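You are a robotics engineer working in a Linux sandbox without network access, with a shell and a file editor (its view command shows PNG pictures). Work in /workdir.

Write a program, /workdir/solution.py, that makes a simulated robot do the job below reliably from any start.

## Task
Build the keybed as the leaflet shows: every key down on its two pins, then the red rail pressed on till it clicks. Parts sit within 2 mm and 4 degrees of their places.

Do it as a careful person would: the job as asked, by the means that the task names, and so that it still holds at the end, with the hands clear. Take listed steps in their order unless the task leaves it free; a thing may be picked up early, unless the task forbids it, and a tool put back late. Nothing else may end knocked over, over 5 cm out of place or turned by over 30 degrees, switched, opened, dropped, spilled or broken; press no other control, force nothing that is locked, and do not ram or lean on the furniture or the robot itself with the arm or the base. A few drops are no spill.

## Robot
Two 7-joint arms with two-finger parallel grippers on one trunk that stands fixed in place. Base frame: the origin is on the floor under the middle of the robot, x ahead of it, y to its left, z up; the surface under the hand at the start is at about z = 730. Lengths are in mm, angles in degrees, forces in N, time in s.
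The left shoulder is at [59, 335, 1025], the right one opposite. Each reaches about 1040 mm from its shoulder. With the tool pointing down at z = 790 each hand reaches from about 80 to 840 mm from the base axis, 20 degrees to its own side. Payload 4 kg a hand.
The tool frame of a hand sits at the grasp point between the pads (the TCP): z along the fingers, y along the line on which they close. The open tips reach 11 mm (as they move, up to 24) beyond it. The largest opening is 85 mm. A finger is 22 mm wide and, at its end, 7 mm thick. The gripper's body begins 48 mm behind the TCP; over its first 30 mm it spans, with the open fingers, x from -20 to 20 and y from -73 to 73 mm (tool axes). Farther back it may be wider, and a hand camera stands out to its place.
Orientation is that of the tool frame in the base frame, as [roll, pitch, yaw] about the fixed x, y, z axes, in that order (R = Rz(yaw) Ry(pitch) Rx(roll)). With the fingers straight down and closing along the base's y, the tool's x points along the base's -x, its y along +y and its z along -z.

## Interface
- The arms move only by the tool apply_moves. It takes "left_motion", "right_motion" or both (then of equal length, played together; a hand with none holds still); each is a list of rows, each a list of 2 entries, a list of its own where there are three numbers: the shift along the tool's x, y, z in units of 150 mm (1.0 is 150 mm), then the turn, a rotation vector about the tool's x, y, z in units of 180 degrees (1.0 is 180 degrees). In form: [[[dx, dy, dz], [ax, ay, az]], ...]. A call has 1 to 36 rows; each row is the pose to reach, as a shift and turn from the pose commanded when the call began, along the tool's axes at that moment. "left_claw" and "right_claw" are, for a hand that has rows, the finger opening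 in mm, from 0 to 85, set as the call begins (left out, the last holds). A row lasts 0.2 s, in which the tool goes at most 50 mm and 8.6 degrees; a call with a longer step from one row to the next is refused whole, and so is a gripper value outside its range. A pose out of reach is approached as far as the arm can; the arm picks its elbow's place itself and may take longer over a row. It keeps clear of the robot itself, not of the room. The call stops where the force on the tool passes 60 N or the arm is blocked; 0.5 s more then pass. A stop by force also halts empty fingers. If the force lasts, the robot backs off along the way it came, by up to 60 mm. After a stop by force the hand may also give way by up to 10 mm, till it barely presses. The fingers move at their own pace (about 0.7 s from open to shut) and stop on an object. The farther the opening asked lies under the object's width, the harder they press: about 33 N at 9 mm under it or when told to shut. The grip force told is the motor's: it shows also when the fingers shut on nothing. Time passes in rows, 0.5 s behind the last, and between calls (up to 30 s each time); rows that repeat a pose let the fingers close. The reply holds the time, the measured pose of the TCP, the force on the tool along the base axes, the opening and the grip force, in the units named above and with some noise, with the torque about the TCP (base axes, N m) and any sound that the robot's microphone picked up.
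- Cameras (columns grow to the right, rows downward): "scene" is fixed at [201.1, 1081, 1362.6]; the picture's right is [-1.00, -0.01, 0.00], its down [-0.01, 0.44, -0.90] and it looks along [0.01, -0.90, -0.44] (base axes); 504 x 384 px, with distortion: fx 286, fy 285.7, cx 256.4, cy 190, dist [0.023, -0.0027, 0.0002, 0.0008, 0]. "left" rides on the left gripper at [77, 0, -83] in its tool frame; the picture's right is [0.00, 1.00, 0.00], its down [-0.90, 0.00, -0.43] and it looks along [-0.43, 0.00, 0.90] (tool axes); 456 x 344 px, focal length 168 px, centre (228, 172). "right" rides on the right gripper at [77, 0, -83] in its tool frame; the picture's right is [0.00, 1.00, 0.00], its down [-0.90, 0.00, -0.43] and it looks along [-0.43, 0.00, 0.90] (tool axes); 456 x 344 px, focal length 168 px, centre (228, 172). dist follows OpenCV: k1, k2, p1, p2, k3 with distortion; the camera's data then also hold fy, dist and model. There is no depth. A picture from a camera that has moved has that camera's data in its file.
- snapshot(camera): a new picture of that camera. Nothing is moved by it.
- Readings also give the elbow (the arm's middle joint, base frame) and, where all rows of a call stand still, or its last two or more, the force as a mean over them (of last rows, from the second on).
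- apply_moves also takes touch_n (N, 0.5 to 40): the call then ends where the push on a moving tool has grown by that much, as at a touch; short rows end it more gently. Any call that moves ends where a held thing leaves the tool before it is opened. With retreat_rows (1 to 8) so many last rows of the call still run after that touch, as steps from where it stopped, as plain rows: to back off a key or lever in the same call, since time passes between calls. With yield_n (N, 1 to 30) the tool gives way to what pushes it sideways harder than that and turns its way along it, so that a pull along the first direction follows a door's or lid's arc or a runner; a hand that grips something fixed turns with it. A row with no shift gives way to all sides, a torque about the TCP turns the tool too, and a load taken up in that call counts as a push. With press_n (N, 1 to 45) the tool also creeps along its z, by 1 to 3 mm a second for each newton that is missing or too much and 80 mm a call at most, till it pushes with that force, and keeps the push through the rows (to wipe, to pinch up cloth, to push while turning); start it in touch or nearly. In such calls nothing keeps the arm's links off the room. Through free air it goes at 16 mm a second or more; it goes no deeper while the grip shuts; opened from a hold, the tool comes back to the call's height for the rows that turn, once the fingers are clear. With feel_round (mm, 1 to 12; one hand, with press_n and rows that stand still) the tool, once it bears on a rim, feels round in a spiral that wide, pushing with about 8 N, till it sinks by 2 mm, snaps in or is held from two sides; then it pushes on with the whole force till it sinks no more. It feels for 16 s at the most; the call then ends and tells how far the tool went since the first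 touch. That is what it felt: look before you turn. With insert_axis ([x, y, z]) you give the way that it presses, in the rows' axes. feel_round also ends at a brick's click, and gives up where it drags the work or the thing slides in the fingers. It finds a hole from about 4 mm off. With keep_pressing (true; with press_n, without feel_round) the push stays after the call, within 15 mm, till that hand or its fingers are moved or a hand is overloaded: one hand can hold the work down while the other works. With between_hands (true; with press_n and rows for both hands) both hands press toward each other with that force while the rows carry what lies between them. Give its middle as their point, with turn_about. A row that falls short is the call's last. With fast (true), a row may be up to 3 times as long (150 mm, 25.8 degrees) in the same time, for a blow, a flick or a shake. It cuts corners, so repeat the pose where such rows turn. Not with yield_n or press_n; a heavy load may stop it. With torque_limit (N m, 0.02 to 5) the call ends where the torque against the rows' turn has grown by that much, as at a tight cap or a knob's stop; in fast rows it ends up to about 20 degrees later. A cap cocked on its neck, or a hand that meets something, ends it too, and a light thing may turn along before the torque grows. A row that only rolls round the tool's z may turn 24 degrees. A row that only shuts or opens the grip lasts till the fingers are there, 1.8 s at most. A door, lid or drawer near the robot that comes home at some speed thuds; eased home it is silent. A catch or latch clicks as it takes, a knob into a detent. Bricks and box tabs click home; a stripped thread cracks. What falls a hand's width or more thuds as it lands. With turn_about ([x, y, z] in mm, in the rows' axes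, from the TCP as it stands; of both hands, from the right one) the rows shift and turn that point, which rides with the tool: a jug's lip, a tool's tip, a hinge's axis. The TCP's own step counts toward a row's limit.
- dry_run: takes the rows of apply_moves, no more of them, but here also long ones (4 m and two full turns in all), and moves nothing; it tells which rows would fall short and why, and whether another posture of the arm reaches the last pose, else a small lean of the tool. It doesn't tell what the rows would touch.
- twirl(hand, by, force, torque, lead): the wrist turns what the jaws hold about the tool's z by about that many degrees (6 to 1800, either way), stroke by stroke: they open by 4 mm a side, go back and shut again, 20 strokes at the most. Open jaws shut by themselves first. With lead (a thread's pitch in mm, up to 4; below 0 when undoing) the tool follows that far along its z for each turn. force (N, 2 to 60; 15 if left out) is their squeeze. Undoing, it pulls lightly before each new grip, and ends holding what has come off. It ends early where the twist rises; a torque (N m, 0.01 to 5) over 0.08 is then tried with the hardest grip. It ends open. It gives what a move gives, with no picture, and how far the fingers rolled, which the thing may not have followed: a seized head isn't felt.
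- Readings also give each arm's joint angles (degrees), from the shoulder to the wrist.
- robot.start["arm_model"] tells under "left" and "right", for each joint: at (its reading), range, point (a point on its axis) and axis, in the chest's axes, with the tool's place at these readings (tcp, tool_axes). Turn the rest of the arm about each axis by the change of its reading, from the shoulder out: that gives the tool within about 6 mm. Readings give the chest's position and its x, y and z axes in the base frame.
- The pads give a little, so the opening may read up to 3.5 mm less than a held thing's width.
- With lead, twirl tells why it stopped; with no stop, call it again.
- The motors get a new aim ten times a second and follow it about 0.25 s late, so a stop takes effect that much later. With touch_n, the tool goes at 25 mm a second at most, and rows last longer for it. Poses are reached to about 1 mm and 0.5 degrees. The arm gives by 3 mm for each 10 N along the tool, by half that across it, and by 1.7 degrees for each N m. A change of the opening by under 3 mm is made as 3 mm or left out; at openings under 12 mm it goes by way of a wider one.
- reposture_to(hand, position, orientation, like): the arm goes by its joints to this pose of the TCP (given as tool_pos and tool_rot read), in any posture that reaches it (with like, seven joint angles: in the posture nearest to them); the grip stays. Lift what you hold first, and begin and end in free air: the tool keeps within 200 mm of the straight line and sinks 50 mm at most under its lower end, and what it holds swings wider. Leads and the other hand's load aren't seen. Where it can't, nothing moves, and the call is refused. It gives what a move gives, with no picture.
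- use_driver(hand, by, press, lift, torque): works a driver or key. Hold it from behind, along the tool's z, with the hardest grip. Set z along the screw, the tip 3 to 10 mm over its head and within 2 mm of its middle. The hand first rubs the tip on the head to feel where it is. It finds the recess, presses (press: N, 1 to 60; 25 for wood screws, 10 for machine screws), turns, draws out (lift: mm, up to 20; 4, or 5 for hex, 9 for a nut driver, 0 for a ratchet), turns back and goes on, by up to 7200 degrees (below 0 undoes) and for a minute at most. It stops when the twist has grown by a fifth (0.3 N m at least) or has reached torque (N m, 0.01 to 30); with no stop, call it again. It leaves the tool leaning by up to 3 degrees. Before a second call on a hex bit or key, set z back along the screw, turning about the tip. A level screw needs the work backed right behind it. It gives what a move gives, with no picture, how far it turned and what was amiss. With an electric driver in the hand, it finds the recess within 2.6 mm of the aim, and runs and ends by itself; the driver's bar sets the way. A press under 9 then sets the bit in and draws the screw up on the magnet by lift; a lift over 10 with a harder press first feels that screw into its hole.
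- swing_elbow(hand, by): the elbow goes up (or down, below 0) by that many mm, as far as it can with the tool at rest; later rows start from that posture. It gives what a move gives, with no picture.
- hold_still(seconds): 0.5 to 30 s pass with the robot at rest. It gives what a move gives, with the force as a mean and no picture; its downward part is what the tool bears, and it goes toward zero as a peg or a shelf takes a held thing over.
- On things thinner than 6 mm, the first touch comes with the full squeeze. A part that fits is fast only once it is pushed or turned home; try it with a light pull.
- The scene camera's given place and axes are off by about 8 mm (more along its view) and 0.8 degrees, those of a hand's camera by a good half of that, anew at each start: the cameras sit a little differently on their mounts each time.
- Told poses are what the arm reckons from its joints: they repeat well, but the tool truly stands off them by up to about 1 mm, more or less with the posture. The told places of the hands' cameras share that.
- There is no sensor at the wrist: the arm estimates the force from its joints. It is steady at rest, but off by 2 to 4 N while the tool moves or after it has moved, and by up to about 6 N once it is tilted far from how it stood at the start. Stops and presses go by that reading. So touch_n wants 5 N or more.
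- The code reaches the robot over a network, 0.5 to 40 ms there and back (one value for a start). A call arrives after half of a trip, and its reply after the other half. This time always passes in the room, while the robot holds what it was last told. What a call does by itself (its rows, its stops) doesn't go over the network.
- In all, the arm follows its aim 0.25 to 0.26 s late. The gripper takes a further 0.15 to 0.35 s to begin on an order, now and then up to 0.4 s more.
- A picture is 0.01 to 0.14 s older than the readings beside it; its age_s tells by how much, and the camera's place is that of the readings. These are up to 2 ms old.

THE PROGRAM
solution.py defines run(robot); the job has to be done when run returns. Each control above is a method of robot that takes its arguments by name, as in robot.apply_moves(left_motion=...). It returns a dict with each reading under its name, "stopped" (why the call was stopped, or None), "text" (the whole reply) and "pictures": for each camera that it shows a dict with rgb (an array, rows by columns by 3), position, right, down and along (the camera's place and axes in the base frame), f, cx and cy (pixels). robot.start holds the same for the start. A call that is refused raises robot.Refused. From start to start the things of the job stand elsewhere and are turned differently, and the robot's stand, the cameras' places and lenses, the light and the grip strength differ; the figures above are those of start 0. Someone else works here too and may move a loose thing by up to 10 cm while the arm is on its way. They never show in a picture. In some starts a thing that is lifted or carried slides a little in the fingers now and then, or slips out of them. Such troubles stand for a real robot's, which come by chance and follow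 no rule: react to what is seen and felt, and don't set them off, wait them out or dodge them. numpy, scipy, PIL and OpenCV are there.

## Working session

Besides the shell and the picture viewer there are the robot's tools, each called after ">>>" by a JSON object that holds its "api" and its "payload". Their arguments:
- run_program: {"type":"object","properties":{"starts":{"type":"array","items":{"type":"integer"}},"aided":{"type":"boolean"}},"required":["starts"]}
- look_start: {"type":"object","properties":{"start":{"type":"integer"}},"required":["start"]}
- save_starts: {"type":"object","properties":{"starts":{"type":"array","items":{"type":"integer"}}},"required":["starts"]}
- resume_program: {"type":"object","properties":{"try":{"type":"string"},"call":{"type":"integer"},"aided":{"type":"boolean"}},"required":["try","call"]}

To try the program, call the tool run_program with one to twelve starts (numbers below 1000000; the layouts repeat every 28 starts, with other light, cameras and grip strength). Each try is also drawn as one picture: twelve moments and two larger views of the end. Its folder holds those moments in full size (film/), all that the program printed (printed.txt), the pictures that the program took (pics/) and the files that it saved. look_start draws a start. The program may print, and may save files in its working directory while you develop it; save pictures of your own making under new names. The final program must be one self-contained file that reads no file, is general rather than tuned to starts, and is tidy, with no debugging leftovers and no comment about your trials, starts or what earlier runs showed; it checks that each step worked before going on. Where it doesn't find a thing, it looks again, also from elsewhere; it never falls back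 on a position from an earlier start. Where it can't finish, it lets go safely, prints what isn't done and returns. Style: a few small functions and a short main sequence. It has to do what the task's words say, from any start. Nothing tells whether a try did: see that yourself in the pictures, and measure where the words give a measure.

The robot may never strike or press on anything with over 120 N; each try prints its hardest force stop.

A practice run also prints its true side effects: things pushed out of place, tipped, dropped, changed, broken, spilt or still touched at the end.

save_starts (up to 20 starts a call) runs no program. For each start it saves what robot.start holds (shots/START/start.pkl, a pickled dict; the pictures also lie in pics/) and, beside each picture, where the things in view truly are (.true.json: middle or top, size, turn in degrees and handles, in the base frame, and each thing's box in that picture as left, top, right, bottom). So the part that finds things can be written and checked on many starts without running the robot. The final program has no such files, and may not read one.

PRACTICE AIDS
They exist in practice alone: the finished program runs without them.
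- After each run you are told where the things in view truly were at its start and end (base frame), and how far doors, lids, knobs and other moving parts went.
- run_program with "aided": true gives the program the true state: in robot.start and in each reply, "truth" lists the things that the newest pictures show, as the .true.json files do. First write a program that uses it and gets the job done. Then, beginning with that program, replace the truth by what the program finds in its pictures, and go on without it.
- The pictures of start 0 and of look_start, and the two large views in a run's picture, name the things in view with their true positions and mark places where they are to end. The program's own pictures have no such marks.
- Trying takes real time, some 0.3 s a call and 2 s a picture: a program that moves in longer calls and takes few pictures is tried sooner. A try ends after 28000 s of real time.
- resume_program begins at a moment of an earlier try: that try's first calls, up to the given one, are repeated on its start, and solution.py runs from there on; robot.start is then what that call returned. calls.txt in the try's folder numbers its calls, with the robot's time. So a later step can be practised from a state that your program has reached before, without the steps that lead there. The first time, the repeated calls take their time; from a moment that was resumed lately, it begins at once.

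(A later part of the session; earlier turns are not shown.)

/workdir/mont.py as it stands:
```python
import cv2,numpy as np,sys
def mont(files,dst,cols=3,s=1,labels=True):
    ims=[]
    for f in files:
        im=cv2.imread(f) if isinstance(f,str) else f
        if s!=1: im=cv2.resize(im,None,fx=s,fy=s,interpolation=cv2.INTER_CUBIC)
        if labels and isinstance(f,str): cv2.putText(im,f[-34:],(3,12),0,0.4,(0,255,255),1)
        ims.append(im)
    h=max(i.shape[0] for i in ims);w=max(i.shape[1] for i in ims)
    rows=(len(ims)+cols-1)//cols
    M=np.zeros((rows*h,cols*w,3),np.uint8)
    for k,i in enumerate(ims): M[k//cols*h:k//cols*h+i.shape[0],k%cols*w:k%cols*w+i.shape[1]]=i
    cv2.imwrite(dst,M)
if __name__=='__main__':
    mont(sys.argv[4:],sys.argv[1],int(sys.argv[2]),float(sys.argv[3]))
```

>>> {"api": "run_program", "payload": {"starts": [28]}}

```text
start 28: the program ran to its end; ended at 50 s after 35 calls; force stops 0; side effects: none; picture: runs/009_start28/film.png
truly, at the start (base frame, mm): keybed frame middle [656.0, 8.0, 747.0], turned -86.0 degrees; low c piano key middle [475.0, -10.0, 738.0], turned -84.0 degrees; black piano key middle [529.0, 271.0, 744.0], turned -87.0 degrees; d piano key middle [602.0, 310.0, 738.0], turned -92.0 degrees; black piano key middle [621.0, -304.0, 744.0], turned -107.0 degrees; e piano key middle [482.0, -78.0, 738.0], turned 90.0 degrees; f piano key middle [477.0, 35.0, 738.0], turned -90.0 degrees; black piano key middle [630.0, 178.0, 744.0], turned -78.0 degrees; g piano key middle [419.0, -197.0, 738.0], turned -141.0 degrees; black piano key middle [755.0, 246.0, 744.0], turned 59.0 degrees; a piano key middle [434.0, 210.0, 738.0], turned -6.0 degrees; black piano key middle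 [488.0, 355.0, 744.0], turned -35.0 degrees; b piano key middle [464.0, -292.0, 738.0], turned -87.0 degrees; high c piano key middle [467.0, 97.0, 738.0], turned -97.0 degrees; key rail middle [631.0, -215.0, 739.0], turned -1.0 degrees; bent model leg middle [566.0, 435.0, 769.0], turned -70.0 degrees
truly, at the end (base frame, mm): keybed frame middle [656.0, 8.0, 747.0], turned -86.0 degrees; low c piano key middle [475.0, -10.0, 738.0], turned -84.0 degrees; black piano key middle [529.0, 271.0, 744.0], turned -87.0 degrees; d piano key middle [602.0, 310.0, 738.0], turned -92.0 degrees; black piano key middle [621.0, -304.0, 744.0], turned -107.0 degrees; e piano key middle [482.0, -78.0, 738.0], turned 90.0 degrees; f piano key middle [477.0, 35.0, 738.0], turned -90.0 degrees; black piano key middle [630.0, 178.0, 744.0], turned -78.0 degrees; g piano key middle [419.0, -197.0, 738.0], turned -141.0 degrees; black piano key middle [755.0, 246.0, 744.0], turned 59.0 degrees; a piano key middle [434.0, 210.0, 738.0], turned -6.0 degrees; black piano key middle [488.0, 355.0, 744.0], turned -35.0 degrees; b piano key middle [464.0, -292.0, 738.0], turned -87.0 degrees; high c piano key middle [467.0, 97.0, 738.0], turned -97.0 degrees; key rail middle [631.0, -215.0, 739.0], turned -1.0 degrees; claw arm middle [455.0, 451.0, 759.0], turned -75.0 degrees
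truly, parts that move: brown mailer left front ear turns from 90 (shut) to 0 (open) degrees: -0 at the start, -0 to -0 on the way, -0 at the end; brown mailer left lid wing turns from 90 (shut) to 0 (open) degrees: 0 at the start, 0 to 0 on the way, 0 at the end; brown mailer left outer wall turns from 90 (shut) to 0 (open) degrees: -0 at the start, -0 to -0 on the way, -0 at the end; brown mailer left back ear turns from 90 (shut) to 0 (open) degrees: 0 at the start, 0 to 0 on the way, 0 at the end; brown mailer left inner wall turns from 90 (shut) to 0 (open) degrees: -0 at the start, -0 to -0 on the way, -0 at the end
```

```bash
ls /workdir/runs /workdir/runs/009*/pics | head -60
```

```text
/workdir/runs:
003_start2
004_start0
005_start0
006_start25
007_start25
008_start0
009_start28

/workdir/runs/009_start28/pics:
000_left.json
000_left.png
000_right.json
000_right.png
000_scene.json
000_scene.png
003_left.json
003_left.png
006_left.json
006_left.png
008_left.json
008_left.png
010_left.json
010_left.png
013_left.json
013_left.png
015_left.json
015_left.png
018_left.json
018_left.png
020_left.json
020_left.png
024_right.json
024_right.png
026_right.json
026_right.png
029_right.json
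029_right.png
031_right.json
031_right.png
034_right.json
034_right.png
036_right.json
036_right.png
039_right.json
039_right.png
041_right.json
041_right.png
```

```bash
cd /workdir && python3 mont.py v/a.png 4 0.9 $(ls runs/009_start28/pics/0*.png | grep -v 000_)
```

```text
(no output)
```

View /workdir/v/a.png

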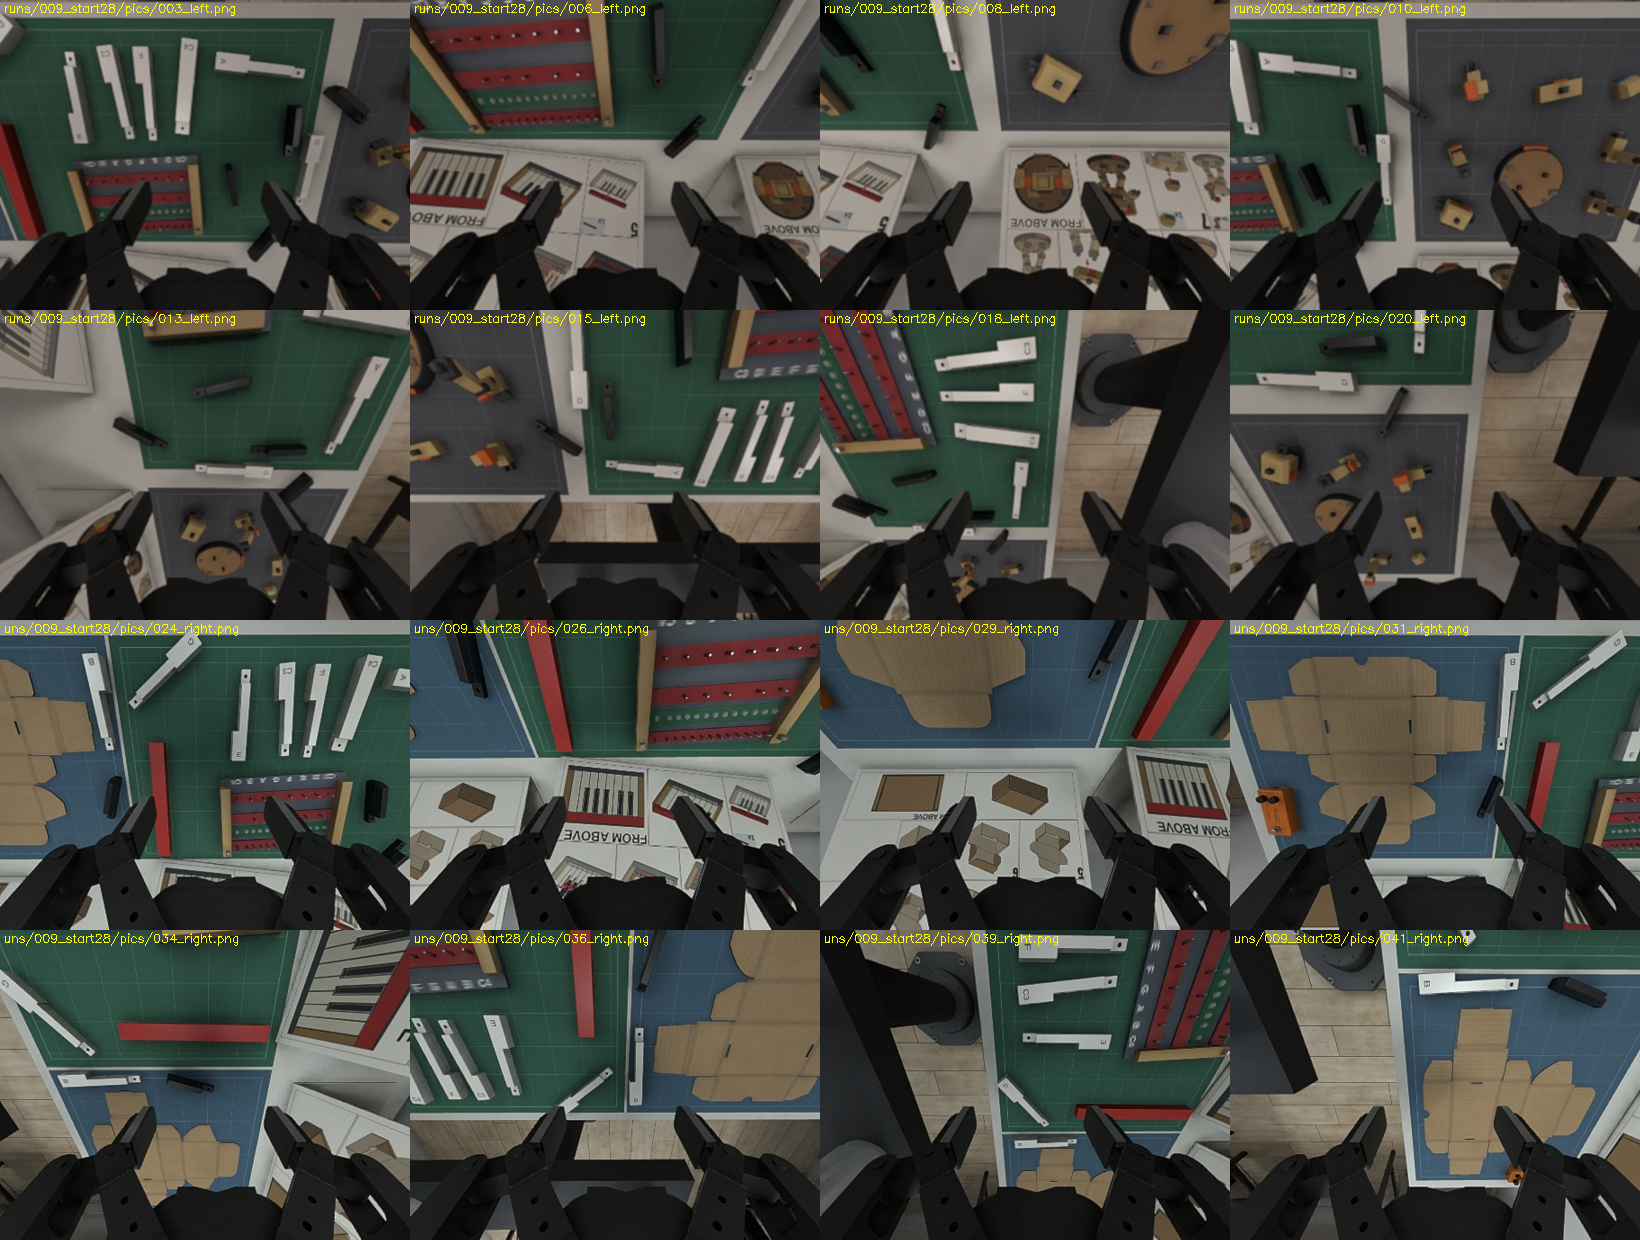

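>>> {"api": "run_program", "payload": {"starts": [29,30,33,37,38,39,42,44,46,49,52,55]}}

```text
start 29: the program ran to its end; ended at 44 s after 35 calls; force stops 0; side effects: none; picture: runs/010_start29/film.png
truly, at the start (base frame, mm): keybed frame middle [639.0, -180.0, 747.0], turned -90.0 degrees; low c piano key middle [358.0, 6.0, 738.0], turned 174.0 degrees; black piano key middle [448.0, 153.0, 744.0], turned 75.0 degrees; d piano key middle [459.0, -50.0, 738.0], turned -89.0 degrees; black piano key middle [537.0, -503.0, 744.0], turned 83.0 degrees; e piano key middle [459.0, -310.0, 738.0], turned -87.0 degrees; f piano key middle [703.0, -8.0, 738.0], turned 89.0 degrees; black piano key middle [646.0, 130.0, 744.0], turned 61.0 degrees; g piano key middle [459.0, -362.0, 738.0], turned -93.0 degrees; black piano key middle [355.0, -229.0, 744.0], turned -178.0 degrees; a piano key middle [459.0, 2.0, 738.0], turned -92.0 degrees; black piano key middle [734.0, 56.0, 744.0], turned -52.0 degrees; b piano key middle [459.0, -258.0, 738.0], turned -93.0 degrees; high c piano key middle [441.0, -175.0, 738.0], turned -113.0 degrees; key rail middle [643.0, -445.0, 739.0], turned -85.0 degrees; bent model leg middle [566.0, 235.0, 769.0], turned -70.0 degrees
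truly, at the end (base frame, mm): keybed frame middle [639.0, -180.0, 747.0], turned -90.0 degrees; low c piano key middle [358.0, 6.0, 738.0], turned 174.0 degrees; black piano key middle [448.0, 153.0, 744.0], turned 75.0 degrees; d piano key middle [459.0, -50.0, 738.0], turned -89.0 degrees; e piano key middle [459.0, -310.0, 738.0], turned -87.0 degrees; f piano key middle [703.0, -8.0, 738.0], turned 89.0 degrees; black piano key middle [646.0, 130.0, 744.0], turned 61.0 degrees; g piano key middle [459.0, -362.0, 738.0], turned -93.0 degrees; black piano key middle [355.0, -229.0, 744.0], turned -178.0 degrees; a piano key middle [459.0, 2.0, 738.0], turned -92.0 degrees; black piano key middle [734.0, 56.0, 744.0], turned -52.0 degrees; b piano key middle [459.0, -258.0, 738.0], turned -93.0 degrees; high c piano key middle [441.0, -175.0, 738.0], turned -113.0 degrees; key rail middle [643.0, -445.0, 739.0], turned -85.0 degrees; keybed leaflet middle [896.0, -180.0, 863.0], turned -90.0 degrees; model hip block middle [465.0, 390.0, 742.0], turned -78.0 degrees
truly, parts that move: brown mailer left lid wing turns from 90 (shut) to 0 (open) degrees: 0 at the start, 0 to 0 on the way, 0 at the end; brown mailer left outer wall turns from 90 (shut) to 0 (open) degrees: -0 at the start, -0 to -0 on the way, -0 at the end; brown mailer left inner wall turns from 90 (shut) to 0 (open) degrees: -0 at the start, -0 to -0 on the way, -0 at the end
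right [ 650. -260.  900.  -90.    0.    0.] [ 72.2 -46.5   0.   46.4  -5.    0. ] None [30.1, 79.7, 110.6, 75.1, -84.3, 117.4, -175.5]
right [ 480. -260.  900. -180.    0.    0.] [-120.7   74.2   -1.   135.9   -5.     0. ] None [30.2, 79.7, 110.6, 75.9, -84.0, 117.3, -175.2]
right [ 420. -110.  900.  -90.    0.    0.] [ 3.733e+02  1.192e+02 -6.000e+00  1.358e+02  3.000e-01  5.100e+00] None [18.2, 60.3, 82.6, 84.4, -58.3, 91.3, -71.0]
right [ 420. -400.  900.  -90.    0.    0.] [-1.244e+02  3.213e+02 -5.800e+00  1.358e+02  2.000e-01  5.100e+00] None [12.9, 71.8, 73.5, 22.5, -71.2, 104.7, -125.9]
right [ 400. -450. 1000.    0.    0.    0.] [350.  176.9 -87.1  62.8   1.7   4.5] None [4.5, 73.3, 71.5, 2.0, -74.8, 109.1, -120.9]

start 30: the program ran to its end; ended at 50 s after 35 calls; force stops 0; side effects: none; picture: runs/010_start30/film.png
truly, at the start (base frame, mm): keybed frame middle [661.0, -135.0, 747.0], turned -63.0 degrees; low c piano key middle [452.0, -117.0, 738.0], turned -72.0 degrees; black piano key middle [559.0, 202.0, 744.0], turned 74.0 degrees; d piano key middle [371.0, 56.0, 738.0], turned 178.0 degrees; black piano key middle [706.0, -451.0, 744.0], turned -128.0 degrees; e piano key middle [459.0, -260.0, 738.0], turned -87.0 degrees; f piano key middle [627.0, -308.0, 738.0], turned 97.0 degrees; black piano key middle [642.0, 137.0, 744.0], turned -178.0 degrees; g piano key middle [464.0, -306.0, 738.0], turned -93.0 degrees; black piano key middle [717.0, 94.0, 744.0], turned -57.0 degrees; a piano key middle [419.0, -43.0, 738.0], turned -88.0 degrees; black piano key middle [561.0, 108.0, 744.0], turned 114.0 degrees; b piano key middle [440.0, -204.0, 738.0], turned -92.0 degrees; high c piano key middle [393.0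, 209.0, 738.0], turned 4.0 degrees; key rail middle [522.0, -404.0, 739.0], turned 18.0 degrees; claw arm middle [455.0, 301.0, 759.0], turned -75.0 degrees
truly, at the end (base frame, mm): keybed frame middle [661.0, -135.0, 747.0], turned -63.0 degrees; low c piano key middle [452.0, -117.0, 738.0], turned -72.0 degrees; black piano key middle [559.0, 202.0, 744.0], turned 74.0 degrees; d piano key middle [371.0, 56.0, 738.0], turned 178.0 degrees; black piano key middle [706.0, -451.0, 744.0], turned -128.0 degrees; e piano key middle [459.0, -260.0, 738.0], turned -87.0 degrees; f piano key middle [627.0, -308.0, 738.0], turned 97.0 degrees; black piano key middle [642.0, 137.0, 744.0], turned -178.0 degrees; g piano key middle [464.0, -306.0, 738.0], turned -93.0 degrees; black piano key middle [717.0, 94.0, 744.0], turned -57.0 degrees; a piano key middle [419.0, -43.0, 738.0], turned -88.0 degrees; black piano key middle [561.0, 108.0, 744.0], turned 114.0 degrees; b piano key middle [440.0, -204.0, 738.0], turned -92.0 degrees; high c piano key middle [393.0, 209.0, 738.0], turned 4.0 degrees; key rail middle [522.0, -404.0, 739.0], turned 18.0 degrees; model hip block middle [465.0, 440.0, 742.0], turned -78.0 degrees
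truly, parts that move: brown mailer left inner wall turns from 90 (shut) to 0 (open) degrees: -0 at the start, -0 to -0 on the way, -0 at the end; brown mailer left lid wing turns from 90 (shut) to 0 (open) degrees: 0 at the start, 0 to 0 on the way, 0 at the end; brown mailer left outer wall turns from 90 (shut) to 0 (open) degrees: -0 at the start, -0 to -0 on the way, -0 at the end; brown mailer left wall top turns from 90 (shut) to 0 (open) degrees: -0 at the start, -0 to -0 on the way, -0 at the end

start 33: the program ran to its end; ended at 45 s after 35 calls; force stops 0; side effects: none; picture: runs/010_start33/film.png
truly, at the start (base frame, mm): keybed frame middle [729.0, -181.0, 747.0], turned -89.0 degrees; low c piano key middle [509.0, -235.0, 738.0], turned -111.0 degrees; black piano key middle [501.0, 60.0, 744.0], turned 92.0 degrees; d piano key middle [484.0, 7.0, 738.0], turned 90.0 degrees; black piano key middle [516.0, -448.0, 744.0], turned -85.0 degrees; e piano key middle [500.0, -313.0, 738.0], turned -90.0 degrees; f piano key middle [555.0, -130.0, 738.0], turned -93.0 degrees; black piano key middle [660.0, 4.0, 744.0], turned 101.0 degrees; g piano key middle [503.0, -370.0, 738.0], turned -83.0 degrees; black piano key middle [578.0, 122.0, 744.0], turned 47.0 degrees; a piano key middle [763.0, 35.0, 738.0], turned 22.0 degrees; black piano key middle [678.0, 97.0, 744.0], turned 143.0 degrees; b piano key middle [549.0, -492.0, 738.0], turned 86.0 degrees; high c piano key middle [529.0, -64.0, 738.0], turned -97.0 degrees; key rail middle [744.0, -482.0, 739.0], turned -40.0 degrees; bent model leg middle [616.0, 235.0, 769.0], turned -70.0 degrees
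truly, at the end (base frame, mm): keybed frame middle [729.0, -181.0, 747.0], turned -89.0 degrees; low c piano key middle [509.0, -235.0, 738.0], turned -111.0 degrees; black piano key middle [501.0, 60.0, 744.0], turned 92.0 degrees; d piano key middle [484.0, 7.0, 738.0], turned 90.0 degrees; black piano key middle [516.0, -448.0, 744.0], turned -85.0 degrees; e piano key middle [500.0, -313.0, 738.0], turned -90.0 degrees; f piano key middle [555.0, -130.0, 738.0], turned -93.0 degrees; black piano key middle [660.0, 4.0, 744.0], turned 101.0 degrees; g piano key middle [503.0, -370.0, 738.0], turned -83.0 degrees; black piano key middle [578.0, 122.0, 744.0], turned 47.0 degrees; a piano key middle [763.0, 35.0, 738.0], turned 22.0 degrees; black piano key middle [678.0, 97.0, 744.0], turned 143.0 degrees; high c piano key middle [529.0, -64.0, 738.0], turned -97.0 degrees; key rail middle [744.0, -482.0, 739.0], turned -40.0 degrees; keybed leaflet middle [959.0, -182.0, 863.0], turned -91.0 degrees; model hip block middle [515.0, 390.0, 742.0], turned -78.0 degrees
truly, parts that move: brown mailer left lid wing turns from 90 (shut) to 0 (open) degrees: 0 at the start, 0 to 0 on the way, 0 at the end; brown mailer left back ear turns from 90 (shut) to 0 (open) degrees: 0 at the start, 0 to 0 on the way, 0 at the end; brown mailer left inner wall turns from 90 (shut) to 0 (open) degrees: -0 at the start, -0 to -0 on the way, -0 at the end
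right [ 650. -260.  900.  -90.    0.    0.] [ 72.5 -47.   -0.1  46.2  -5.1  -0.1] None [30.1, 79.7, 110.6, 75.1, -84.2, 117.5, -175.7]
right [ 480. -260.  900. -180.    0.    0.] [-120.6   74.4   -0.3  135.7   -5.2   -0. ] None [30.1, 79.6, 110.5, 75.7, -84.0, 117.4, -175.5]
right [ 420. -110.  900.  -90.    0.    0.] [ 3.732e+02  1.188e+02 -5.400e+00  1.359e+02  1.000e-01  4.900e+00] None [18.5, 60.5, 83.1, 84.6, -58.4, 91.3, -70.8]
right [ 420. -400.  900.  -90.    0.    0.] [-1.249e+02  3.210e+02 -6.200e+00  1.358e+02 -1.000e-01  5.000e+00] None [13.2, 72.0, 74.2, 22.5, -71.6, 104.9, -125.9]
right [ 400. -450. 1000.    0.    0.    0.] [350.5 177.2 -87.1  63.1   1.7   4.4] None [4.6, 73.3, 72.4, 2.1, -75.6, 109.0, -120.5]

start 37: the program ran to its end; ended at 49 s after 35 calls; force stops 0; side effects: none; picture: runs/010_start37/film.png
truly, at the start (base frame, mm): keybed frame middle [731.0, -160.0, 747.0], turned -89.0 degrees; low c piano key middle [513.0, -157.0, 738.0], turned -92.0 degrees; black piano key middle [595.0, 158.0, 744.0], turned 138.0 degrees; d piano key middle [456.0, -4.0, 738.0], turned 167.0 degrees; black piano key middle [445.0, -466.0, 744.0], turned 22.0 degrees; e piano key middle [544.0, -306.0, 738.0], turned -104.0 degrees; f piano key middle [494.0, -105.0, 738.0], turned -93.0 degrees; black piano key middle [591.0, -25.0, 744.0], turned 112.0 degrees; g piano key middle [563.0, -376.0, 738.0], turned 84.0 degrees; black piano key middle [445.0, 182.0, 744.0], turned -19.0 degrees; a piano key middle [501.0, 194.0, 738.0], turned 6.0 degrees; black piano key middle [757.0, 84.0, 744.0], turned 37.0 degrees; b piano key middle [551.0, -207.0, 738.0], turned -100.0 degrees; high c piano key middle [720.0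, 168.0, 738.0], turned -81.0 degrees; key rail middle [730.0, -414.0, 739.0], turned 103.0 degrees; claw arm middle [505.0, 301.0, 759.0], turned -75.0 degrees
truly, at the end (base frame, mm): keybed frame middle [731.0, -160.0, 747.0], turned -89.0 degrees; low c piano key middle [513.0, -157.0, 738.0], turned -92.0 degrees; black piano key middle [595.0, 158.0, 744.0], turned 138.0 degrees; d piano key middle [456.0, -4.0, 738.0], turned 167.0 degrees; black piano key middle [445.0, -466.0, 744.0], turned 22.0 degrees; e piano key middle [544.0, -306.0, 738.0], turned -104.0 degrees; f piano key middle [494.0, -105.0, 738.0], turned -93.0 degrees; black piano key middle [591.0, -25.0, 744.0], turned 112.0 degrees; g piano key middle [563.0, -376.0, 738.0], turned 84.0 degrees; black piano key middle [445.0, 182.0, 744.0], turned -19.0 degrees; a piano key middle [501.0, 194.0, 738.0], turned 6.0 degrees; black piano key middle [757.0, 84.0, 744.0], turned 37.0 degrees; b piano key middle [551.0, -207.0, 738.0], turned -100.0 degrees; high c piano key middle [720.0, 168.0, 738.0], turned -81.0 degrees; key rail middle [730.0, -414.0, 739.0], turned 103.0 degrees; model hip block middle [515.0, 440.0, 742.0], turned -78.0 degrees
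truly, parts that move: brown mailer left lid wing turns from 90 (shut) to 0 (open) degrees: 0 at the start, 0 to 0 on the way, 0 at the end; brown mailer left inner wall turns from 90 (shut) to 0 (open) degrees: -0 at the start, -0 to -0 on the way, -0 at the end

start 38: the program ran to its end; ended at 49 s after 35 calls; force stops 0; side effects: none; picture: runs/010_start38/film.png
truly, at the start (base frame, mm): keybed frame middle [689.0, -105.0, 747.0], turned 90.0 degrees; low c piano key middle [457.0, -100.0, 738.0], turned -91.0 degrees; black piano key middle [584.0, 76.0, 744.0], turned 169.0 degrees; d piano key middle [442.0, 139.0, 738.0], turned 88.0 degrees; black piano key middle [442.0, -363.0, 744.0], turned 86.0 degrees; e piano key middle [427.0, -264.0, 738.0], turned -165.0 degrees; f piano key middle [448.0, -45.0, 738.0], turned -81.0 degrees; black piano key middle [755.0, 90.0, 744.0], turned 114.0 degrees; g piano key middle [701.0, -384.0, 738.0], turned -31.0 degrees; black piano key middle [723.0, 157.0, 744.0], turned 85.0 degrees; a piano key middle [499.0, 240.0, 738.0], turned 133.0 degrees; black piano key middle [508.0, 20.0, 744.0], turned -104.0 degrees; b piano key middle [507.0, -157.0, 738.0], turned -98.0 degrees; high c piano key middle [542.0, -263.0, 738.0], turned -177.0 degrees; key rail middle [693.0, -277.0, 739.0], turned 180.0 degrees; bent model leg middle [566.0, 335.0, 769.0], turned -70.0 degrees
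truly, at the end (base frame, mm): keybed frame middle [689.0, -105.0, 747.0], turned 90.0 degrees; low c piano key middle [457.0, -100.0, 738.0], turned -91.0 degrees; black piano key middle [584.0, 76.0, 744.0], turned 169.0 degrees; d piano key middle [442.0, 139.0, 738.0], turned 88.0 degrees; black piano key middle [442.0, -363.0, 744.0], turned 86.0 degrees; e piano key middle [427.0, -264.0, 738.0], turned -165.0 degrees; f piano key middle [448.0, -45.0, 738.0], turned -81.0 degrees; black piano key middle [755.0, 90.0, 744.0], turned 114.0 degrees; g piano key middle [701.0, -384.0, 738.0], turned -31.0 degrees; black piano key middle [723.0, 157.0, 744.0], turned 85.0 degrees; a piano key middle [499.0, 240.0, 738.0], turned 133.0 degrees; black piano key middle [508.0, 20.0, 744.0], turned -104.0 degrees; b piano key middle [507.0, -157.0, 738.0], turned -98.0 degrees; high c piano key middle [542.0, -263.0, 738.0], turned -177.0 degrees; key rail middle [693.0, -277.0, 739.0], turned 180.0 degrees; claw arm middle [455.0, 351.0, 759.0], turned -75.0 degrees
truly, parts that move: brown mailer left front ear turns from 90 (shut) to 0 (open) degrees: -0 at the start, -0 to -0 on the way, -0 at the end; brown mailer left lid wing turns from 90 (shut) to 0 (open) degrees: 0 at the start, 0 to 0 on the way, 0 at the end; brown mailer left inner wall turns from 90 (shut) to 0 (open) degrees: -0 at the start, -0 to -0 on the way, -0 at the end; brown mailer left outer wall turns from 90 (shut) to 0 (open) degrees: -0 at the start, -0 to -0 on the way, -0 at the end; brown mailer left wall top turns from 90 (shut) to 0 (open) degrees: -0 at the start, -0 to -0 on the way, -0 at the end; brown mailer left back ear turns from 90 (shut) to 0 (open) degrees: 0 at the start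, 0 to 0 on the way, 0 at the end

start 39: the program ran to its end; ended at 50 s after 35 calls; force stops 0; side effects: none; picture: runs/010_start39/film.png
truly, at the start (base frame, mm): keybed frame middle [711.0, -4.0, 747.0], turned -93.0 degrees; low c piano key middle [490.0, -47.0, 738.0], turned -91.0 degrees; black piano key middle [719.0, 170.0, 744.0], turned -57.0 degrees; d piano key middle [641.0, 238.0, 738.0], turned 11.0 degrees; black piano key middle [658.0, -183.0, 744.0], turned -50.0 degrees; e piano key middle [486.0, -169.0, 738.0], turned -89.0 degrees; f piano key middle [486.0, -273.0, 738.0], turned -84.0 degrees; black piano key middle [515.0, 312.0, 744.0], turned -12.0 degrees; g piano key middle [509.0, -212.0, 738.0], turned -93.0 degrees; black piano key middle [505.0, 236.0, 744.0], turned 87.0 degrees; a piano key middle [487.0, 177.0, 738.0], turned -71.0 degrees; black piano key middle [858.0, 253.0, 744.0], turned -78.0 degrees; b piano key middle [539.0, -101.0, 738.0], turned -103.0 degrees; high c piano key middle [506.0, 65.0, 738.0], turned 69.0 degrees; key rail middle [677.0, -310.0, 739.0], turned 154.0 degrees; claw arm middle [505.0, 401.0, 759.0], turned -75.0 degrees
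truly, at the end (base frame, mm): keybed frame middle [711.0, -4.0, 747.0], turned -93.0 degrees; low c piano key middle [490.0, -47.0, 738.0], turned -91.0 degrees; black piano key middle [719.0, 170.0, 744.0], turned -57.0 degrees; d piano key middle [641.0, 238.0, 738.0], turned 11.0 degrees; black piano key middle [658.0, -183.0, 744.0], turned -50.0 degrees; e piano key middle [486.0, -169.0, 738.0], turned -89.0 degrees; f piano key middle [486.0, -273.0, 738.0], turned -84.0 degrees; black piano key middle [515.0, 312.0, 744.0], turned -12.0 degrees; g piano key middle [509.0, -212.0, 738.0], turned -93.0 degrees; black piano key middle [505.0, 236.0, 744.0], turned 87.0 degrees; black piano key middle [858.0, 253.0, 744.0], turned -78.0 degrees; b piano key middle [539.0, -101.0, 738.0], turned -103.0 degrees; high c piano key middle [506.0, 65.0, 738.0], turned 69.0 degrees; key rail middle [677.0, -310.0, 739.0], turned 154.0 degrees; claw arm middle [505.0, 401.0, 759.0], turned -75.0 degrees; brown mailer left front ear middle [475.0, -474.0, 731.0], turned to -0.0 degrees (shut 90.0, open 0.0)
truly, parts that move: brown mailer left front ear turns from 90 (shut) to 0 (open) degrees: -0 at the start, -0 to -0 on the way, -0 at the end; brown mailer back wall turns from 90 (shut) to 0 (open) degrees: -0 at the start, -0 to -0 on the way, -0 at the end; brown mailer left lid wing turns from 90 (shut) to 0 (open) degrees: 0 at the start, 0 to 0 on the way, 0 at the end; brown mailer left back ear turns from 90 (shut) to 0 (open) degrees: 0 at the start, 0 to 0 on the way, 0 at the end; brown mailer tuck flap turns from 90 (shut) to 0 (open) degrees: -0 at the start, -0 to -0 on the way, -0 at the end; brown mailer left inner wall turns from 90 (shut) to 0 (open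) degrees: -0 at the start, -0 to -0 on the way, -0 at the end; brown mailer left wall top turns from 90 (shut) to 0 (open) degrees: -0 at the start, -0 to -0 on the way, -0 at the end

start 42: the program ran to its end; ended at 49 s after 35 calls; force stops 0; side effects: none; picture: runs/010_start42/film.png
truly, at the start (base frame, mm): keybed frame middle [663.0, -46.0, 747.0], turned 8.0 degrees; low c piano key middle [459.0, -106.0, 738.0], turned -87.0 degrees; black piano key middle [496.0, 146.0, 744.0], turned -85.0 degrees; d piano key middle [615.0, -234.0, 738.0], turned -81.0 degrees; black piano key middle [434.0, -369.0, 744.0], turned 12.0 degrees; e piano key middle [451.0, -208.0, 738.0], turned -91.0 degrees; f piano key middle [457.0, -43.0, 738.0], turned -95.0 degrees; black piano key middle [681.0, 90.0, 744.0], turned 64.0 degrees; g piano key middle [481.0, -298.0, 738.0], turned -91.0 degrees; black piano key middle [600.0, 206.0, 744.0], turned -65.0 degrees; a piano key middle [375.0, 103.0, 738.0], turned 164.0 degrees; black piano key middle [487.0, 213.0, 744.0], turned 130.0 degrees; b piano key middle [459.0, -162.0, 738.0], turned -84.0 degrees; high c piano key middle [529.0, 88.0, 738.0], turned -97.0 degrees; key rail middle [629.0, -350.0, 739.0], turned 173.0 degrees; bent model leg middle [566.0, 335.0, 769.0], turned -70.0 degrees
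truly, at the end (base frame, mm): keybed frame middle [663.0, -46.0, 747.0], turned 8.0 degrees; low c piano key middle [459.0, -106.0, 738.0], turned -87.0 degrees; black piano key middle [496.0, 146.0, 744.0], turned -85.0 degrees; d piano key middle [615.0, -234.0, 738.0], turned -81.0 degrees; black piano key middle [434.0, -369.0, 744.0], turned 12.0 degrees; e piano key middle [451.0, -208.0, 738.0], turned -91.0 degrees; f piano key middle [457.0, -43.0, 738.0], turned -95.0 degrees; black piano key middle [681.0, 90.0, 744.0], turned 64.0 degrees; g piano key middle [481.0, -298.0, 738.0], turned -91.0 degrees; black piano key middle [600.0, 206.0, 744.0], turned -65.0 degrees; a piano key middle [375.0, 103.0, 738.0], turned 164.0 degrees; black piano key middle [487.0, 213.0, 744.0], turned 130.0 degrees; b piano key middle [459.0, -162.0, 738.0], turned -84.0 degrees; high c piano key middle [529.0, 88.0, 738.0], turned -97.0 degrees; key rail middle [629.0, -350.0, 739.0], turned 173.0 degrees; claw arm middle [455.0, 351.0, 759.0], turned -75.0 degrees
truly, parts that move: brown mailer left front ear turns from 90 (shut) to 0 (open) degrees: -0 at the start, -0 to -0 on the way, -0 at the end; brown mailer left lid wing turns from 90 (shut) to 0 (open) degrees: 0 at the start, 0 to 0 on the way, 0 at the end; brown mailer left inner wall turns from 90 (shut) to 0 (open) degrees: -0 at the start, -0 to -0 on the way, -0 at the end; brown mailer left outer wall turns from 90 (shut) to 0 (open) degrees: -0 at the start, -0 to -0 on the way, -0 at the end; brown mailer left wall top turns from 90 (shut) to 0 (open) degrees: -0 at the start, -0 to -0 on the way, -0 at the end

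start 44: the program ran to its end; ended at 49 s after 35 calls; force stops 0; side effects: none; picture: runs/010_start44/film.png
truly, at the start (base frame, mm): keybed frame middle [655.0, -35.0, 747.0], turned 3.0 degrees; low c piano key middle [450.0, -50.0, 738.0], turned -89.0 degrees; black piano key middle [413.0, 193.0, 744.0], turned -99.0 degrees; d piano key middle [520.0, 105.0, 738.0], turned -78.0 degrees; black piano key middle [727.0, -394.0, 744.0], turned 157.0 degrees; e piano key middle [646.0, -158.0, 738.0], turned 94.0 degrees; f piano key middle [440.0, 30.0, 738.0], turned -90.0 degrees; black piano key middle [421.0, 315.0, 744.0], turned 27.0 degrees; g piano key middle [457.0, -265.0, 738.0], turned 86.0 degrees; black piano key middle [761.0, 169.0, 744.0], turned -17.0 degrees; a piano key middle [710.0, 275.0, 738.0], turned 103.0 degrees; black piano key middle [684.0, 174.0, 744.0], turned 73.0 degrees; b piano key middle [642.0, -261.0, 738.0], turned 74.0 degrees; high c piano key middle [449.0, -172.0, 738.0], turned -132.0 degrees; key rail middle [473.0, -344.0, 739.0], turned 0.0 degrees; brown mailer left inner wall middle [495.0, -401.0, 731.0], turned to -0.0 degrees (shut 90.0, open 0.0)
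truly, at the end (base frame, mm): keybed frame middle [655.0, -35.0, 747.0], turned 3.0 degrees; low c piano key middle [450.0, -50.0, 738.0], turned -89.0 degrees; d piano key middle [520.0, 105.0, 738.0], turned -78.0 degrees; black piano key middle [727.0, -394.0, 744.0], turned 157.0 degrees; e piano key middle [646.0, -158.0, 738.0], turned 94.0 degrees; f piano key middle [440.0, 30.0, 738.0], turned -90.0 degrees; black piano key middle [421.0, 315.0, 744.0], turned 27.0 degrees; g piano key middle [457.0, -265.0, 738.0], turned 86.0 degrees; black piano key middle [761.0, 169.0, 744.0], turned -17.0 degrees; a piano key middle [710.0, 275.0, 738.0], turned 103.0 degrees; black piano key middle [684.0, 174.0, 744.0], turned 73.0 degrees; b piano key middle [642.0, -261.0, 738.0], turned 74.0 degrees; high c piano key middle [449.0, -172.0, 738.0], turned -132.0 degrees; key rail middle [473.0, -344.0, 739.0], turned 0.0 degrees; claw arm middle [455.0, 401.0, 759.0], turned -75.0 degrees; brown mailer left front ear middle [425.0, -474.0, 731.0], turned to -0.0 degrees (shut 90.0, open 0.0)
truly, parts that move: brown mailer left inner wall turns from 90 (shut) to 0 (open) degrees: -0 at the start, -0 to -0 on the way, -0 at the end; brown mailer left front ear turns from 90 (shut) to 0 (open) degrees: -0 at the start, -0 to -0 on the way, -0 at the end; brown mailer left lid wing turns from 90 (shut) to 0 (open) degrees: 0 at the start, 0 to 0 on the way, 0 at the end; brown mailer tuck flap turns from 90 (shut) to 0 (open) degrees: -0 at the start, -0 to -0 on the way, -0 at the end; brown mailer lid turns from 90 (shut) to 0 (open) degrees: -0 at the start, -0 to -0 on the way, -0 at the end; brown mailer left outer wall turns from 90 (shut) to 0 (open) degrees: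 -0 at the start, -0 to -0 on the way, -0 at the end; brown mailer left wall top turns from 90 (shut) to 0 (open) degrees: -0 at the start, -0 to -0 on the way, -0 at the end

start 46: the program ran to its end; ended at 49 s after 35 calls; force stops 0; side effects: none; picture: runs/010_start46/film.png
truly, at the start (base frame, mm): keybed frame middle [737.0, -13.0, 747.0], turned -80.0 degrees; low c piano key middle [514.0, -66.0, 738.0], turned -75.0 degrees; black piano key middle [549.0, 45.0, 744.0], turned 99.0 degrees; d piano key middle [514.0, 100.0, 738.0], turned -83.0 degrees; black piano key middle [488.0, -304.0, 744.0], turned 38.0 degrees; e piano key middle [534.0, -141.0, 738.0], turned -102.0 degrees; f piano key middle [531.0, -1.0, 738.0], turned -87.0 degrees; black piano key middle [537.0, 289.0, 744.0], turned 138.0 degrees; g piano key middle [500.0, -218.0, 738.0], turned -89.0 degrees; black piano key middle [683.0, 240.0, 744.0], turned 91.0 degrees; a piano key middle [495.0, 179.0, 738.0], turned -108.0 degrees; black piano key middle [604.0, 234.0, 744.0], turned -175.0 degrees; b piano key middle [775.0, -252.0, 738.0], turned 0.0 degrees; high c piano key middle [781.0, 245.0, 738.0], turned -23.0 degrees; key rail middle [634.0, -304.0, 739.0], turned 75.0 degrees; brown mailer left inner wall middle [545.0, -401.0, 731.0], turned to -0.0 degrees (shut 90.0, open 0.0)
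truly, at the end (base frame, mm): keybed frame middle [737.0, -13.0, 747.0], turned -80.0 degrees; low c piano key middle [514.0, -66.0, 738.0], turned -75.0 degrees; black piano key middle [549.0, 45.0, 744.0], turned 99.0 degrees; d piano key middle [514.0, 100.0, 738.0], turned -83.0 degrees; black piano key middle [488.0, -304.0, 744.0], turned 38.0 degrees; e piano key middle [534.0, -141.0, 738.0], turned -102.0 degrees; f piano key middle [531.0, -1.0, 738.0], turned -87.0 degrees; black piano key middle [537.0, 289.0, 744.0], turned 138.0 degrees; g piano key middle [500.0, -218.0, 738.0], turned -89.0 degrees; black piano key middle [683.0, 240.0, 744.0], turned 91.0 degrees; black piano key middle [604.0, 234.0, 744.0], turned -175.0 degrees; b piano key middle [775.0, -252.0, 738.0], turned 0.0 degrees; high c piano key middle [781.0, 245.0, 738.0], turned -23.0 degrees; key rail middle [634.0, -304.0, 739.0], turned 75.0 degrees; claw arm middle [505.0, 401.0, 759.0], turned -75.0 degrees; brown mailer left front ear middle [475.0, -474.0, 731.0], turned to -0.0 degrees (shut 90.0, open 0.0)
truly, parts that move: brown mailer left inner wall turns from 90 (shut) to 0 (open) degrees: -0 at the start, -0 to -0 on the way, -0 at the end; brown mailer left front ear turns from 90 (shut) to 0 (open) degrees: -0 at the start, -0 to -0 on the way, -0 at the end; brown mailer left lid wing turns from 90 (shut) to 0 (open) degrees: 0 at the start, 0 to 0 on the way, 0 at the end

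start 49: the program ran to its end; ended at 50 s after 35 calls; force stops 0; side effects: none; picture: runs/010_start49/film.png
truly, at the start (base frame, mm): keybed frame middle [718.0, -19.0, 747.0], turned -75.0 degrees; low c piano key middle [525.0, -48.0, 738.0], turned -90.0 degrees; black piano key middle [651.0, 240.0, 744.0], turned -126.0 degrees; d piano key middle [498.0, 317.0, 738.0], turned 120.0 degrees; black piano key middle [468.0, -250.0, 744.0], turned -45.0 degrees; e piano key middle [509.0, -160.0, 738.0], turned -87.0 degrees; f piano key middle [509.0, -4.0, 738.0], turned -92.0 degrees; black piano key middle [413.0, 200.0, 744.0], turned 174.0 degrees; g piano key middle [585.0, -284.0, 738.0], turned -70.0 degrees; black piano key middle [659.0, 299.0, 744.0], turned -89.0 degrees; a piano key middle [514.0, 143.0, 738.0], turned -92.0 degrees; black piano key middle [861.0, 186.0, 744.0], turned -34.0 degrees; b piano key middle [484.0, -89.0, 738.0], turned -91.0 degrees; high c piano key middle [511.0, 72.0, 738.0], turned -66.0 degrees; key rail middle [742.0, -284.0, 739.0], turned -90.0 degrees; claw arm middle [505.0, 401.0, 759.0], turned -75.0 degrees
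truly, at the end (base frame, mm): keybed frame middle [718.0, -19.0, 747.0], turned -75.0 degrees; low c piano key middle [525.0, -48.0, 738.0], turned -90.0 degrees; black piano key middle [651.0, 240.0, 744.0], turned -126.0 degrees; d piano key middle [498.0, 317.0, 738.0], turned 120.0 degrees; black piano key middle [468.0, -250.0, 744.0], turned -45.0 degrees; e piano key middle [509.0, -160.0, 738.0], turned -87.0 degrees; f piano key middle [509.0, -4.0, 738.0], turned -92.0 degrees; black piano key middle [413.0, 200.0, 744.0], turned 174.0 degrees; g piano key middle [585.0, -284.0, 738.0], turned -70.0 degrees; black piano key middle [659.0, 299.0, 744.0], turned -89.0 degrees; a piano key middle [514.0, 143.0, 738.0], turned -92.0 degrees; black piano key middle [861.0, 186.0, 744.0], turned -34.0 degrees; b piano key middle [484.0, -89.0, 738.0], turned -91.0 degrees; high c piano key middle [511.0, 72.0, 738.0], turned -66.0 degrees; key rail middle [742.0, -284.0, 739.0], turned -90.0 degrees; claw arm middle [505.0, 401.0, 759.0], turned -75.0 degrees
truly, parts that move: brown mailer left front ear turns from 90 (shut) to 0 (open) degrees: -0 at the start, -0 to -0 on the way, -0 at the end; brown mailer lid turns from 90 (shut) to 0 (open) degrees: -0 at the start, -0 to -0 on the way, -0 at the end; brown mailer left inner wall turns from 90 (shut) to 0 (open) degrees: -0 at the start, -0 to -0 on the way, -0 at the end; brown mailer left lid wing turns from 90 (shut) to 0 (open) degrees: 0 at the start, 0 to 0 on the way, 0 at the end; brown mailer left back ear turns from 90 (shut) to 0 (open) degrees: 0 at the start, 0 to 0 on the way, 0 at the end; brown mailer left outer wall turns from 90 (shut) to 0 (open) degrees: -0 at the start, -0 to -0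 on the way, -0 at the end

start 52: the program ran to its end; ended at 51 s after 35 calls; force stops 0; side effects: none; picture: runs/010_start52/film.png
truly, at the start (base frame, mm): keybed frame middle [733.0, 36.0, 747.0], turned -97.0 degrees; low c piano key middle [466.0, -281.0, 738.0], turned 138.0 degrees; black piano key middle [703.0, 286.0, 744.0], turned -86.0 degrees; d piano key middle [484.0, 177.0, 738.0], turned -88.0 degrees; black piano key middle [772.0, -284.0, 744.0], turned -81.0 degrees; e piano key middle [500.0, -119.0, 738.0], turned -89.0 degrees; f piano key middle [558.0, 30.0, 738.0], turned -70.0 degrees; black piano key middle [774.0, -146.0, 744.0], turned -106.0 degrees; g piano key middle [535.0, -172.0, 738.0], turned -88.0 degrees; black piano key middle [547.0, 266.0, 744.0], turned 98.0 degrees; a piano key middle [463.0, 328.0, 738.0], turned -178.0 degrees; black piano key middle [667.0, 220.0, 744.0], turned 143.0 degrees; b piano key middle [483.0, -45.0, 738.0], turned -94.0 degrees; high c piano key middle [548.0, 106.0, 738.0], turned -86.0 degrees; key rail middle [739.0, -203.0, 739.0], turned -5.0 degrees; bent model leg middle [616.0, 435.0, 769.0], turned -70.0 degrees
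truly, at the end (base frame, mm): keybed frame middle [733.0, 36.0, 747.0], turned -97.0 degrees; low c piano key middle [466.0, -281.0, 738.0], turned 138.0 degrees; black piano key middle [703.0, 286.0, 744.0], turned -86.0 degrees; d piano key middle [484.0, 177.0, 738.0], turned -88.0 degrees; black piano key middle [772.0, -284.0, 744.0], turned -81.0 degrees; e piano key middle [500.0, -119.0, 738.0], turned -89.0 degrees; f piano key middle [558.0, 30.0, 738.0], turned -70.0 degrees; black piano key middle [774.0, -146.0, 744.0], turned -106.0 degrees; g piano key middle [535.0, -172.0, 738.0], turned -88.0 degrees; black piano key middle [547.0, 266.0, 744.0], turned 98.0 degrees; a piano key middle [463.0, 328.0, 738.0], turned -178.0 degrees; black piano key middle [667.0, 220.0, 744.0], turned 143.0 degrees; b piano key middle [483.0, -45.0, 738.0], turned -94.0 degrees; high c piano key middle [548.0, 106.0, 738.0], turned -86.0 degrees; key rail middle [739.0, -203.0, 739.0], turned -5.0 degrees; claw arm middle [505.0, 451.0, 759.0], turned -75.0 degrees
truly, parts that move: brown mailer left front ear turns from 90 (shut) to 0 (open) degrees: -0 at the start, -0 to -0 on the way, -0 at the end; brown mailer left lid wing turns from 90 (shut) to 0 (open) degrees: 0 at the start, 0 to 0 on the way, 0 at the end; brown mailer lid turns from 90 (shut) to 0 (open) degrees: -0 at the start, -0 to -0 on the way, -0 at the end; brown mailer left back ear turns from 90 (shut) to 0 (open) degrees: 0 at the start, 0 to 0 on the way, 0 at the end; brown mailer left outer wall turns from 90 (shut) to 0 (open) degrees: -0 at the start, -0 to -0 on the way, -0 at the end; brown mailer left inner wall turns from 90 (shut) to 0 (open) degrees: -0 at the start, -0 to -0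 on the way, -0 at the end; brown mailer left wall top turns from 90 (shut) to 0 (open) degrees: -0 at the start, -0 to -0 on the way, -0 at the end; brown mailer front wall turns from 90 (shut) to 0 (open) degrees: 0 at the start, 0 to 0 on the way, 0 at the end

start 55: the program ran to its end; ended at 49 s after 35 calls; force stops 0; side effects: none; picture: runs/010_start55/film.png
truly, at the start (base frame, mm): keybed frame middle [764.0, -244.0, 747.0], turned -174.0 degrees; low c piano key middle [809.0, -18.0, 738.0], turned 169.0 degrees; black piano key middle [681.0, 10.0, 744.0], turned 5.0 degrees; d piano key middle [541.0, 4.0, 738.0], turned -88.0 degrees; black piano key middle [556.0, -269.0, 744.0], turned -94.0 degrees; e piano key middle [726.0, -466.0, 738.0], turned -82.0 degrees; f piano key middle [609.0, -120.0, 738.0], turned -94.0 degrees; black piano key middle [670.0, 102.0, 744.0], turned 59.0 degrees; g piano key middle [555.0, -313.0, 738.0], turned -93.0 degrees; black piano key middle [671.0, 198.0, 744.0], turned 24.0 degrees; a piano key middle [547.0, 94.0, 738.0], turned -71.0 degrees; black piano key middle [788.0, 162.0, 744.0], turned 44.0 degrees; b piano key middle [560.0, -216.0, 738.0], turned -95.0 degrees; high c piano key middle [547.0, -53.0, 738.0], turned -93.0 degrees; key rail middle [718.0, -385.0, 739.0], turned -2.0 degrees; claw arm middle [555.0, 301.0, 759.0], turned -75.0 degrees
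truly, at the end (base frame, mm): keybed frame middle [764.0, -244.0, 747.0], turned -174.0 degrees; low c piano key middle [809.0, -18.0, 738.0], turned 169.0 degrees; black piano key middle [681.0, 10.0, 744.0], turned 5.0 degrees; d piano key middle [541.0, 4.0, 738.0], turned -88.0 degrees; black piano key middle [556.0, -269.0, 744.0], turned -94.0 degrees; e piano key middle [726.0, -466.0, 738.0], turned -82.0 degrees; f piano key middle [609.0, -120.0, 738.0], turned -94.0 degrees; black piano key middle [670.0, 102.0, 744.0], turned 59.0 degrees; g piano key middle [555.0, -313.0, 738.0], turned -93.0 degrees; black piano key middle [671.0, 198.0, 744.0], turned 24.0 degrees; a piano key middle [547.0, 94.0, 738.0], turned -71.0 degrees; black piano key middle [788.0, 162.0, 744.0], turned 44.0 degrees; b piano key middle [560.0, -216.0, 738.0], turned -95.0 degrees; high c piano key middle [547.0, -53.0, 738.0], turned -93.0 degrees; key rail middle [718.0, -385.0, 739.0], turned -2.0 degrees; model hip block middle [565.0, 440.0, 742.0], turned -78.0 degrees
truly, parts that move: brown mailer left front ear turns from 90 (shut) to 0 (open) degrees: -0 at the start, -0 to -0 on the way, -0 at the end; brown mailer left inner wall turns from 90 (shut) to 0 (open) degrees: -0 at the start, -0 to -0 on the way, -0 at the end
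```

```bash
cd /workdir; cat runs/0{10..21}*/printed.txt
```

```text
right [ 650. -260.  900.  -90.    0.    0.] [ 72.2 -46.5   0.   46.4  -5.    0. ] None [30.1, 79.7, 110.6, 75.1, -84.3, 117.4, -175.5]
right [ 480. -260.  900. -180.    0.    0.] [-120.7   74.2   -1.   135.9   -5.     0. ] None [30.2, 79.7, 110.6, 75.9, -84.0, 117.3, -175.2]
right [ 420. -110.  900.  -90.    0.    0.] [ 3.733e+02  1.192e+02 -6.000e+00  1.358e+02  3.000e-01  5.100e+00] None [18.2, 60.3, 82.6, 84.4, -58.3, 91.3, -71.0]
right [ 420. -400.  900.  -90.    0.    0.] [-1.244e+02  3.213e+02 -5.800e+00  1.358e+02  2.000e-01  5.100e+00] None [12.9, 71.8, 73.5, 22.5, -71.2, 104.7, -125.9]
right [ 400. -450. 1000.    0.    0.    0.] [350.  176.9 -87.1  62.8   1.7   4.5] None [4.5, 73.3, 71.5, 2.0, -74.8, 109.1, -120.9]
right [ 650. -260.  900.  -90.    0.    0.] [ 72.5 -47.   -0.1  46.2  -5.1  -0.1] None [30.1, 79.7, 110.6, 75.1, -84.2, 117.5, -175.7]
right [ 480. -260.  900. -180.    0.    0.] [-120.6   74.4   -0.3  135.7   -5.2   -0. ] None [30.1, 79.6, 110.5, 75.7, -84.0, 117.4, -175.5]
right [ 420. -110.  900.  -90.    0.    0.] [ 3.732e+02  1.188e+02 -5.400e+00  1.359e+02  1.000e-01  4.900e+00] None [18.5, 60.5, 83.1, 84.6, -58.4, 91.3, -70.8]
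right [ 420. -400.  900.  -90.    0.    0.] [-1.249e+02  3.210e+02 -6.200e+00  1.358e+02 -1.000e-01  5.000e+00] None [13.2, 72.0, 74.2, 22.5, -71.6, 104.9, -125.9]
right [ 400. -450. 1000.    0.    0.    0.] [350.5 177.2 -87.1  63.1   1.7   4.4] None [4.6, 73.3, 72.4, 2.1, -75.6, 109.0, -120.5]cat: 'runs/011*/printed.txt': No such file or directory
cat: 'runs/012*/printed.txt': No such file or directory
cat: 'runs/013*/printed.txt': No such file or directory
cat: 'runs/014*/printed.txt': No such file or directory
cat: 'runs/015*/printed.txt': No such file or directory
cat: 'runs/016*/printed.txt': No such file or directory
cat: 'runs/017*/printed.txt': No such file or directory
cat: 'runs/018*/printed.txt': No such file or directory
cat: 'runs/019*/printed.txt': No such file or directory
cat: 'runs/020*/printed.txt': No such file or directory
cat: 'runs/021*/printed.txt': No such file or directory
```

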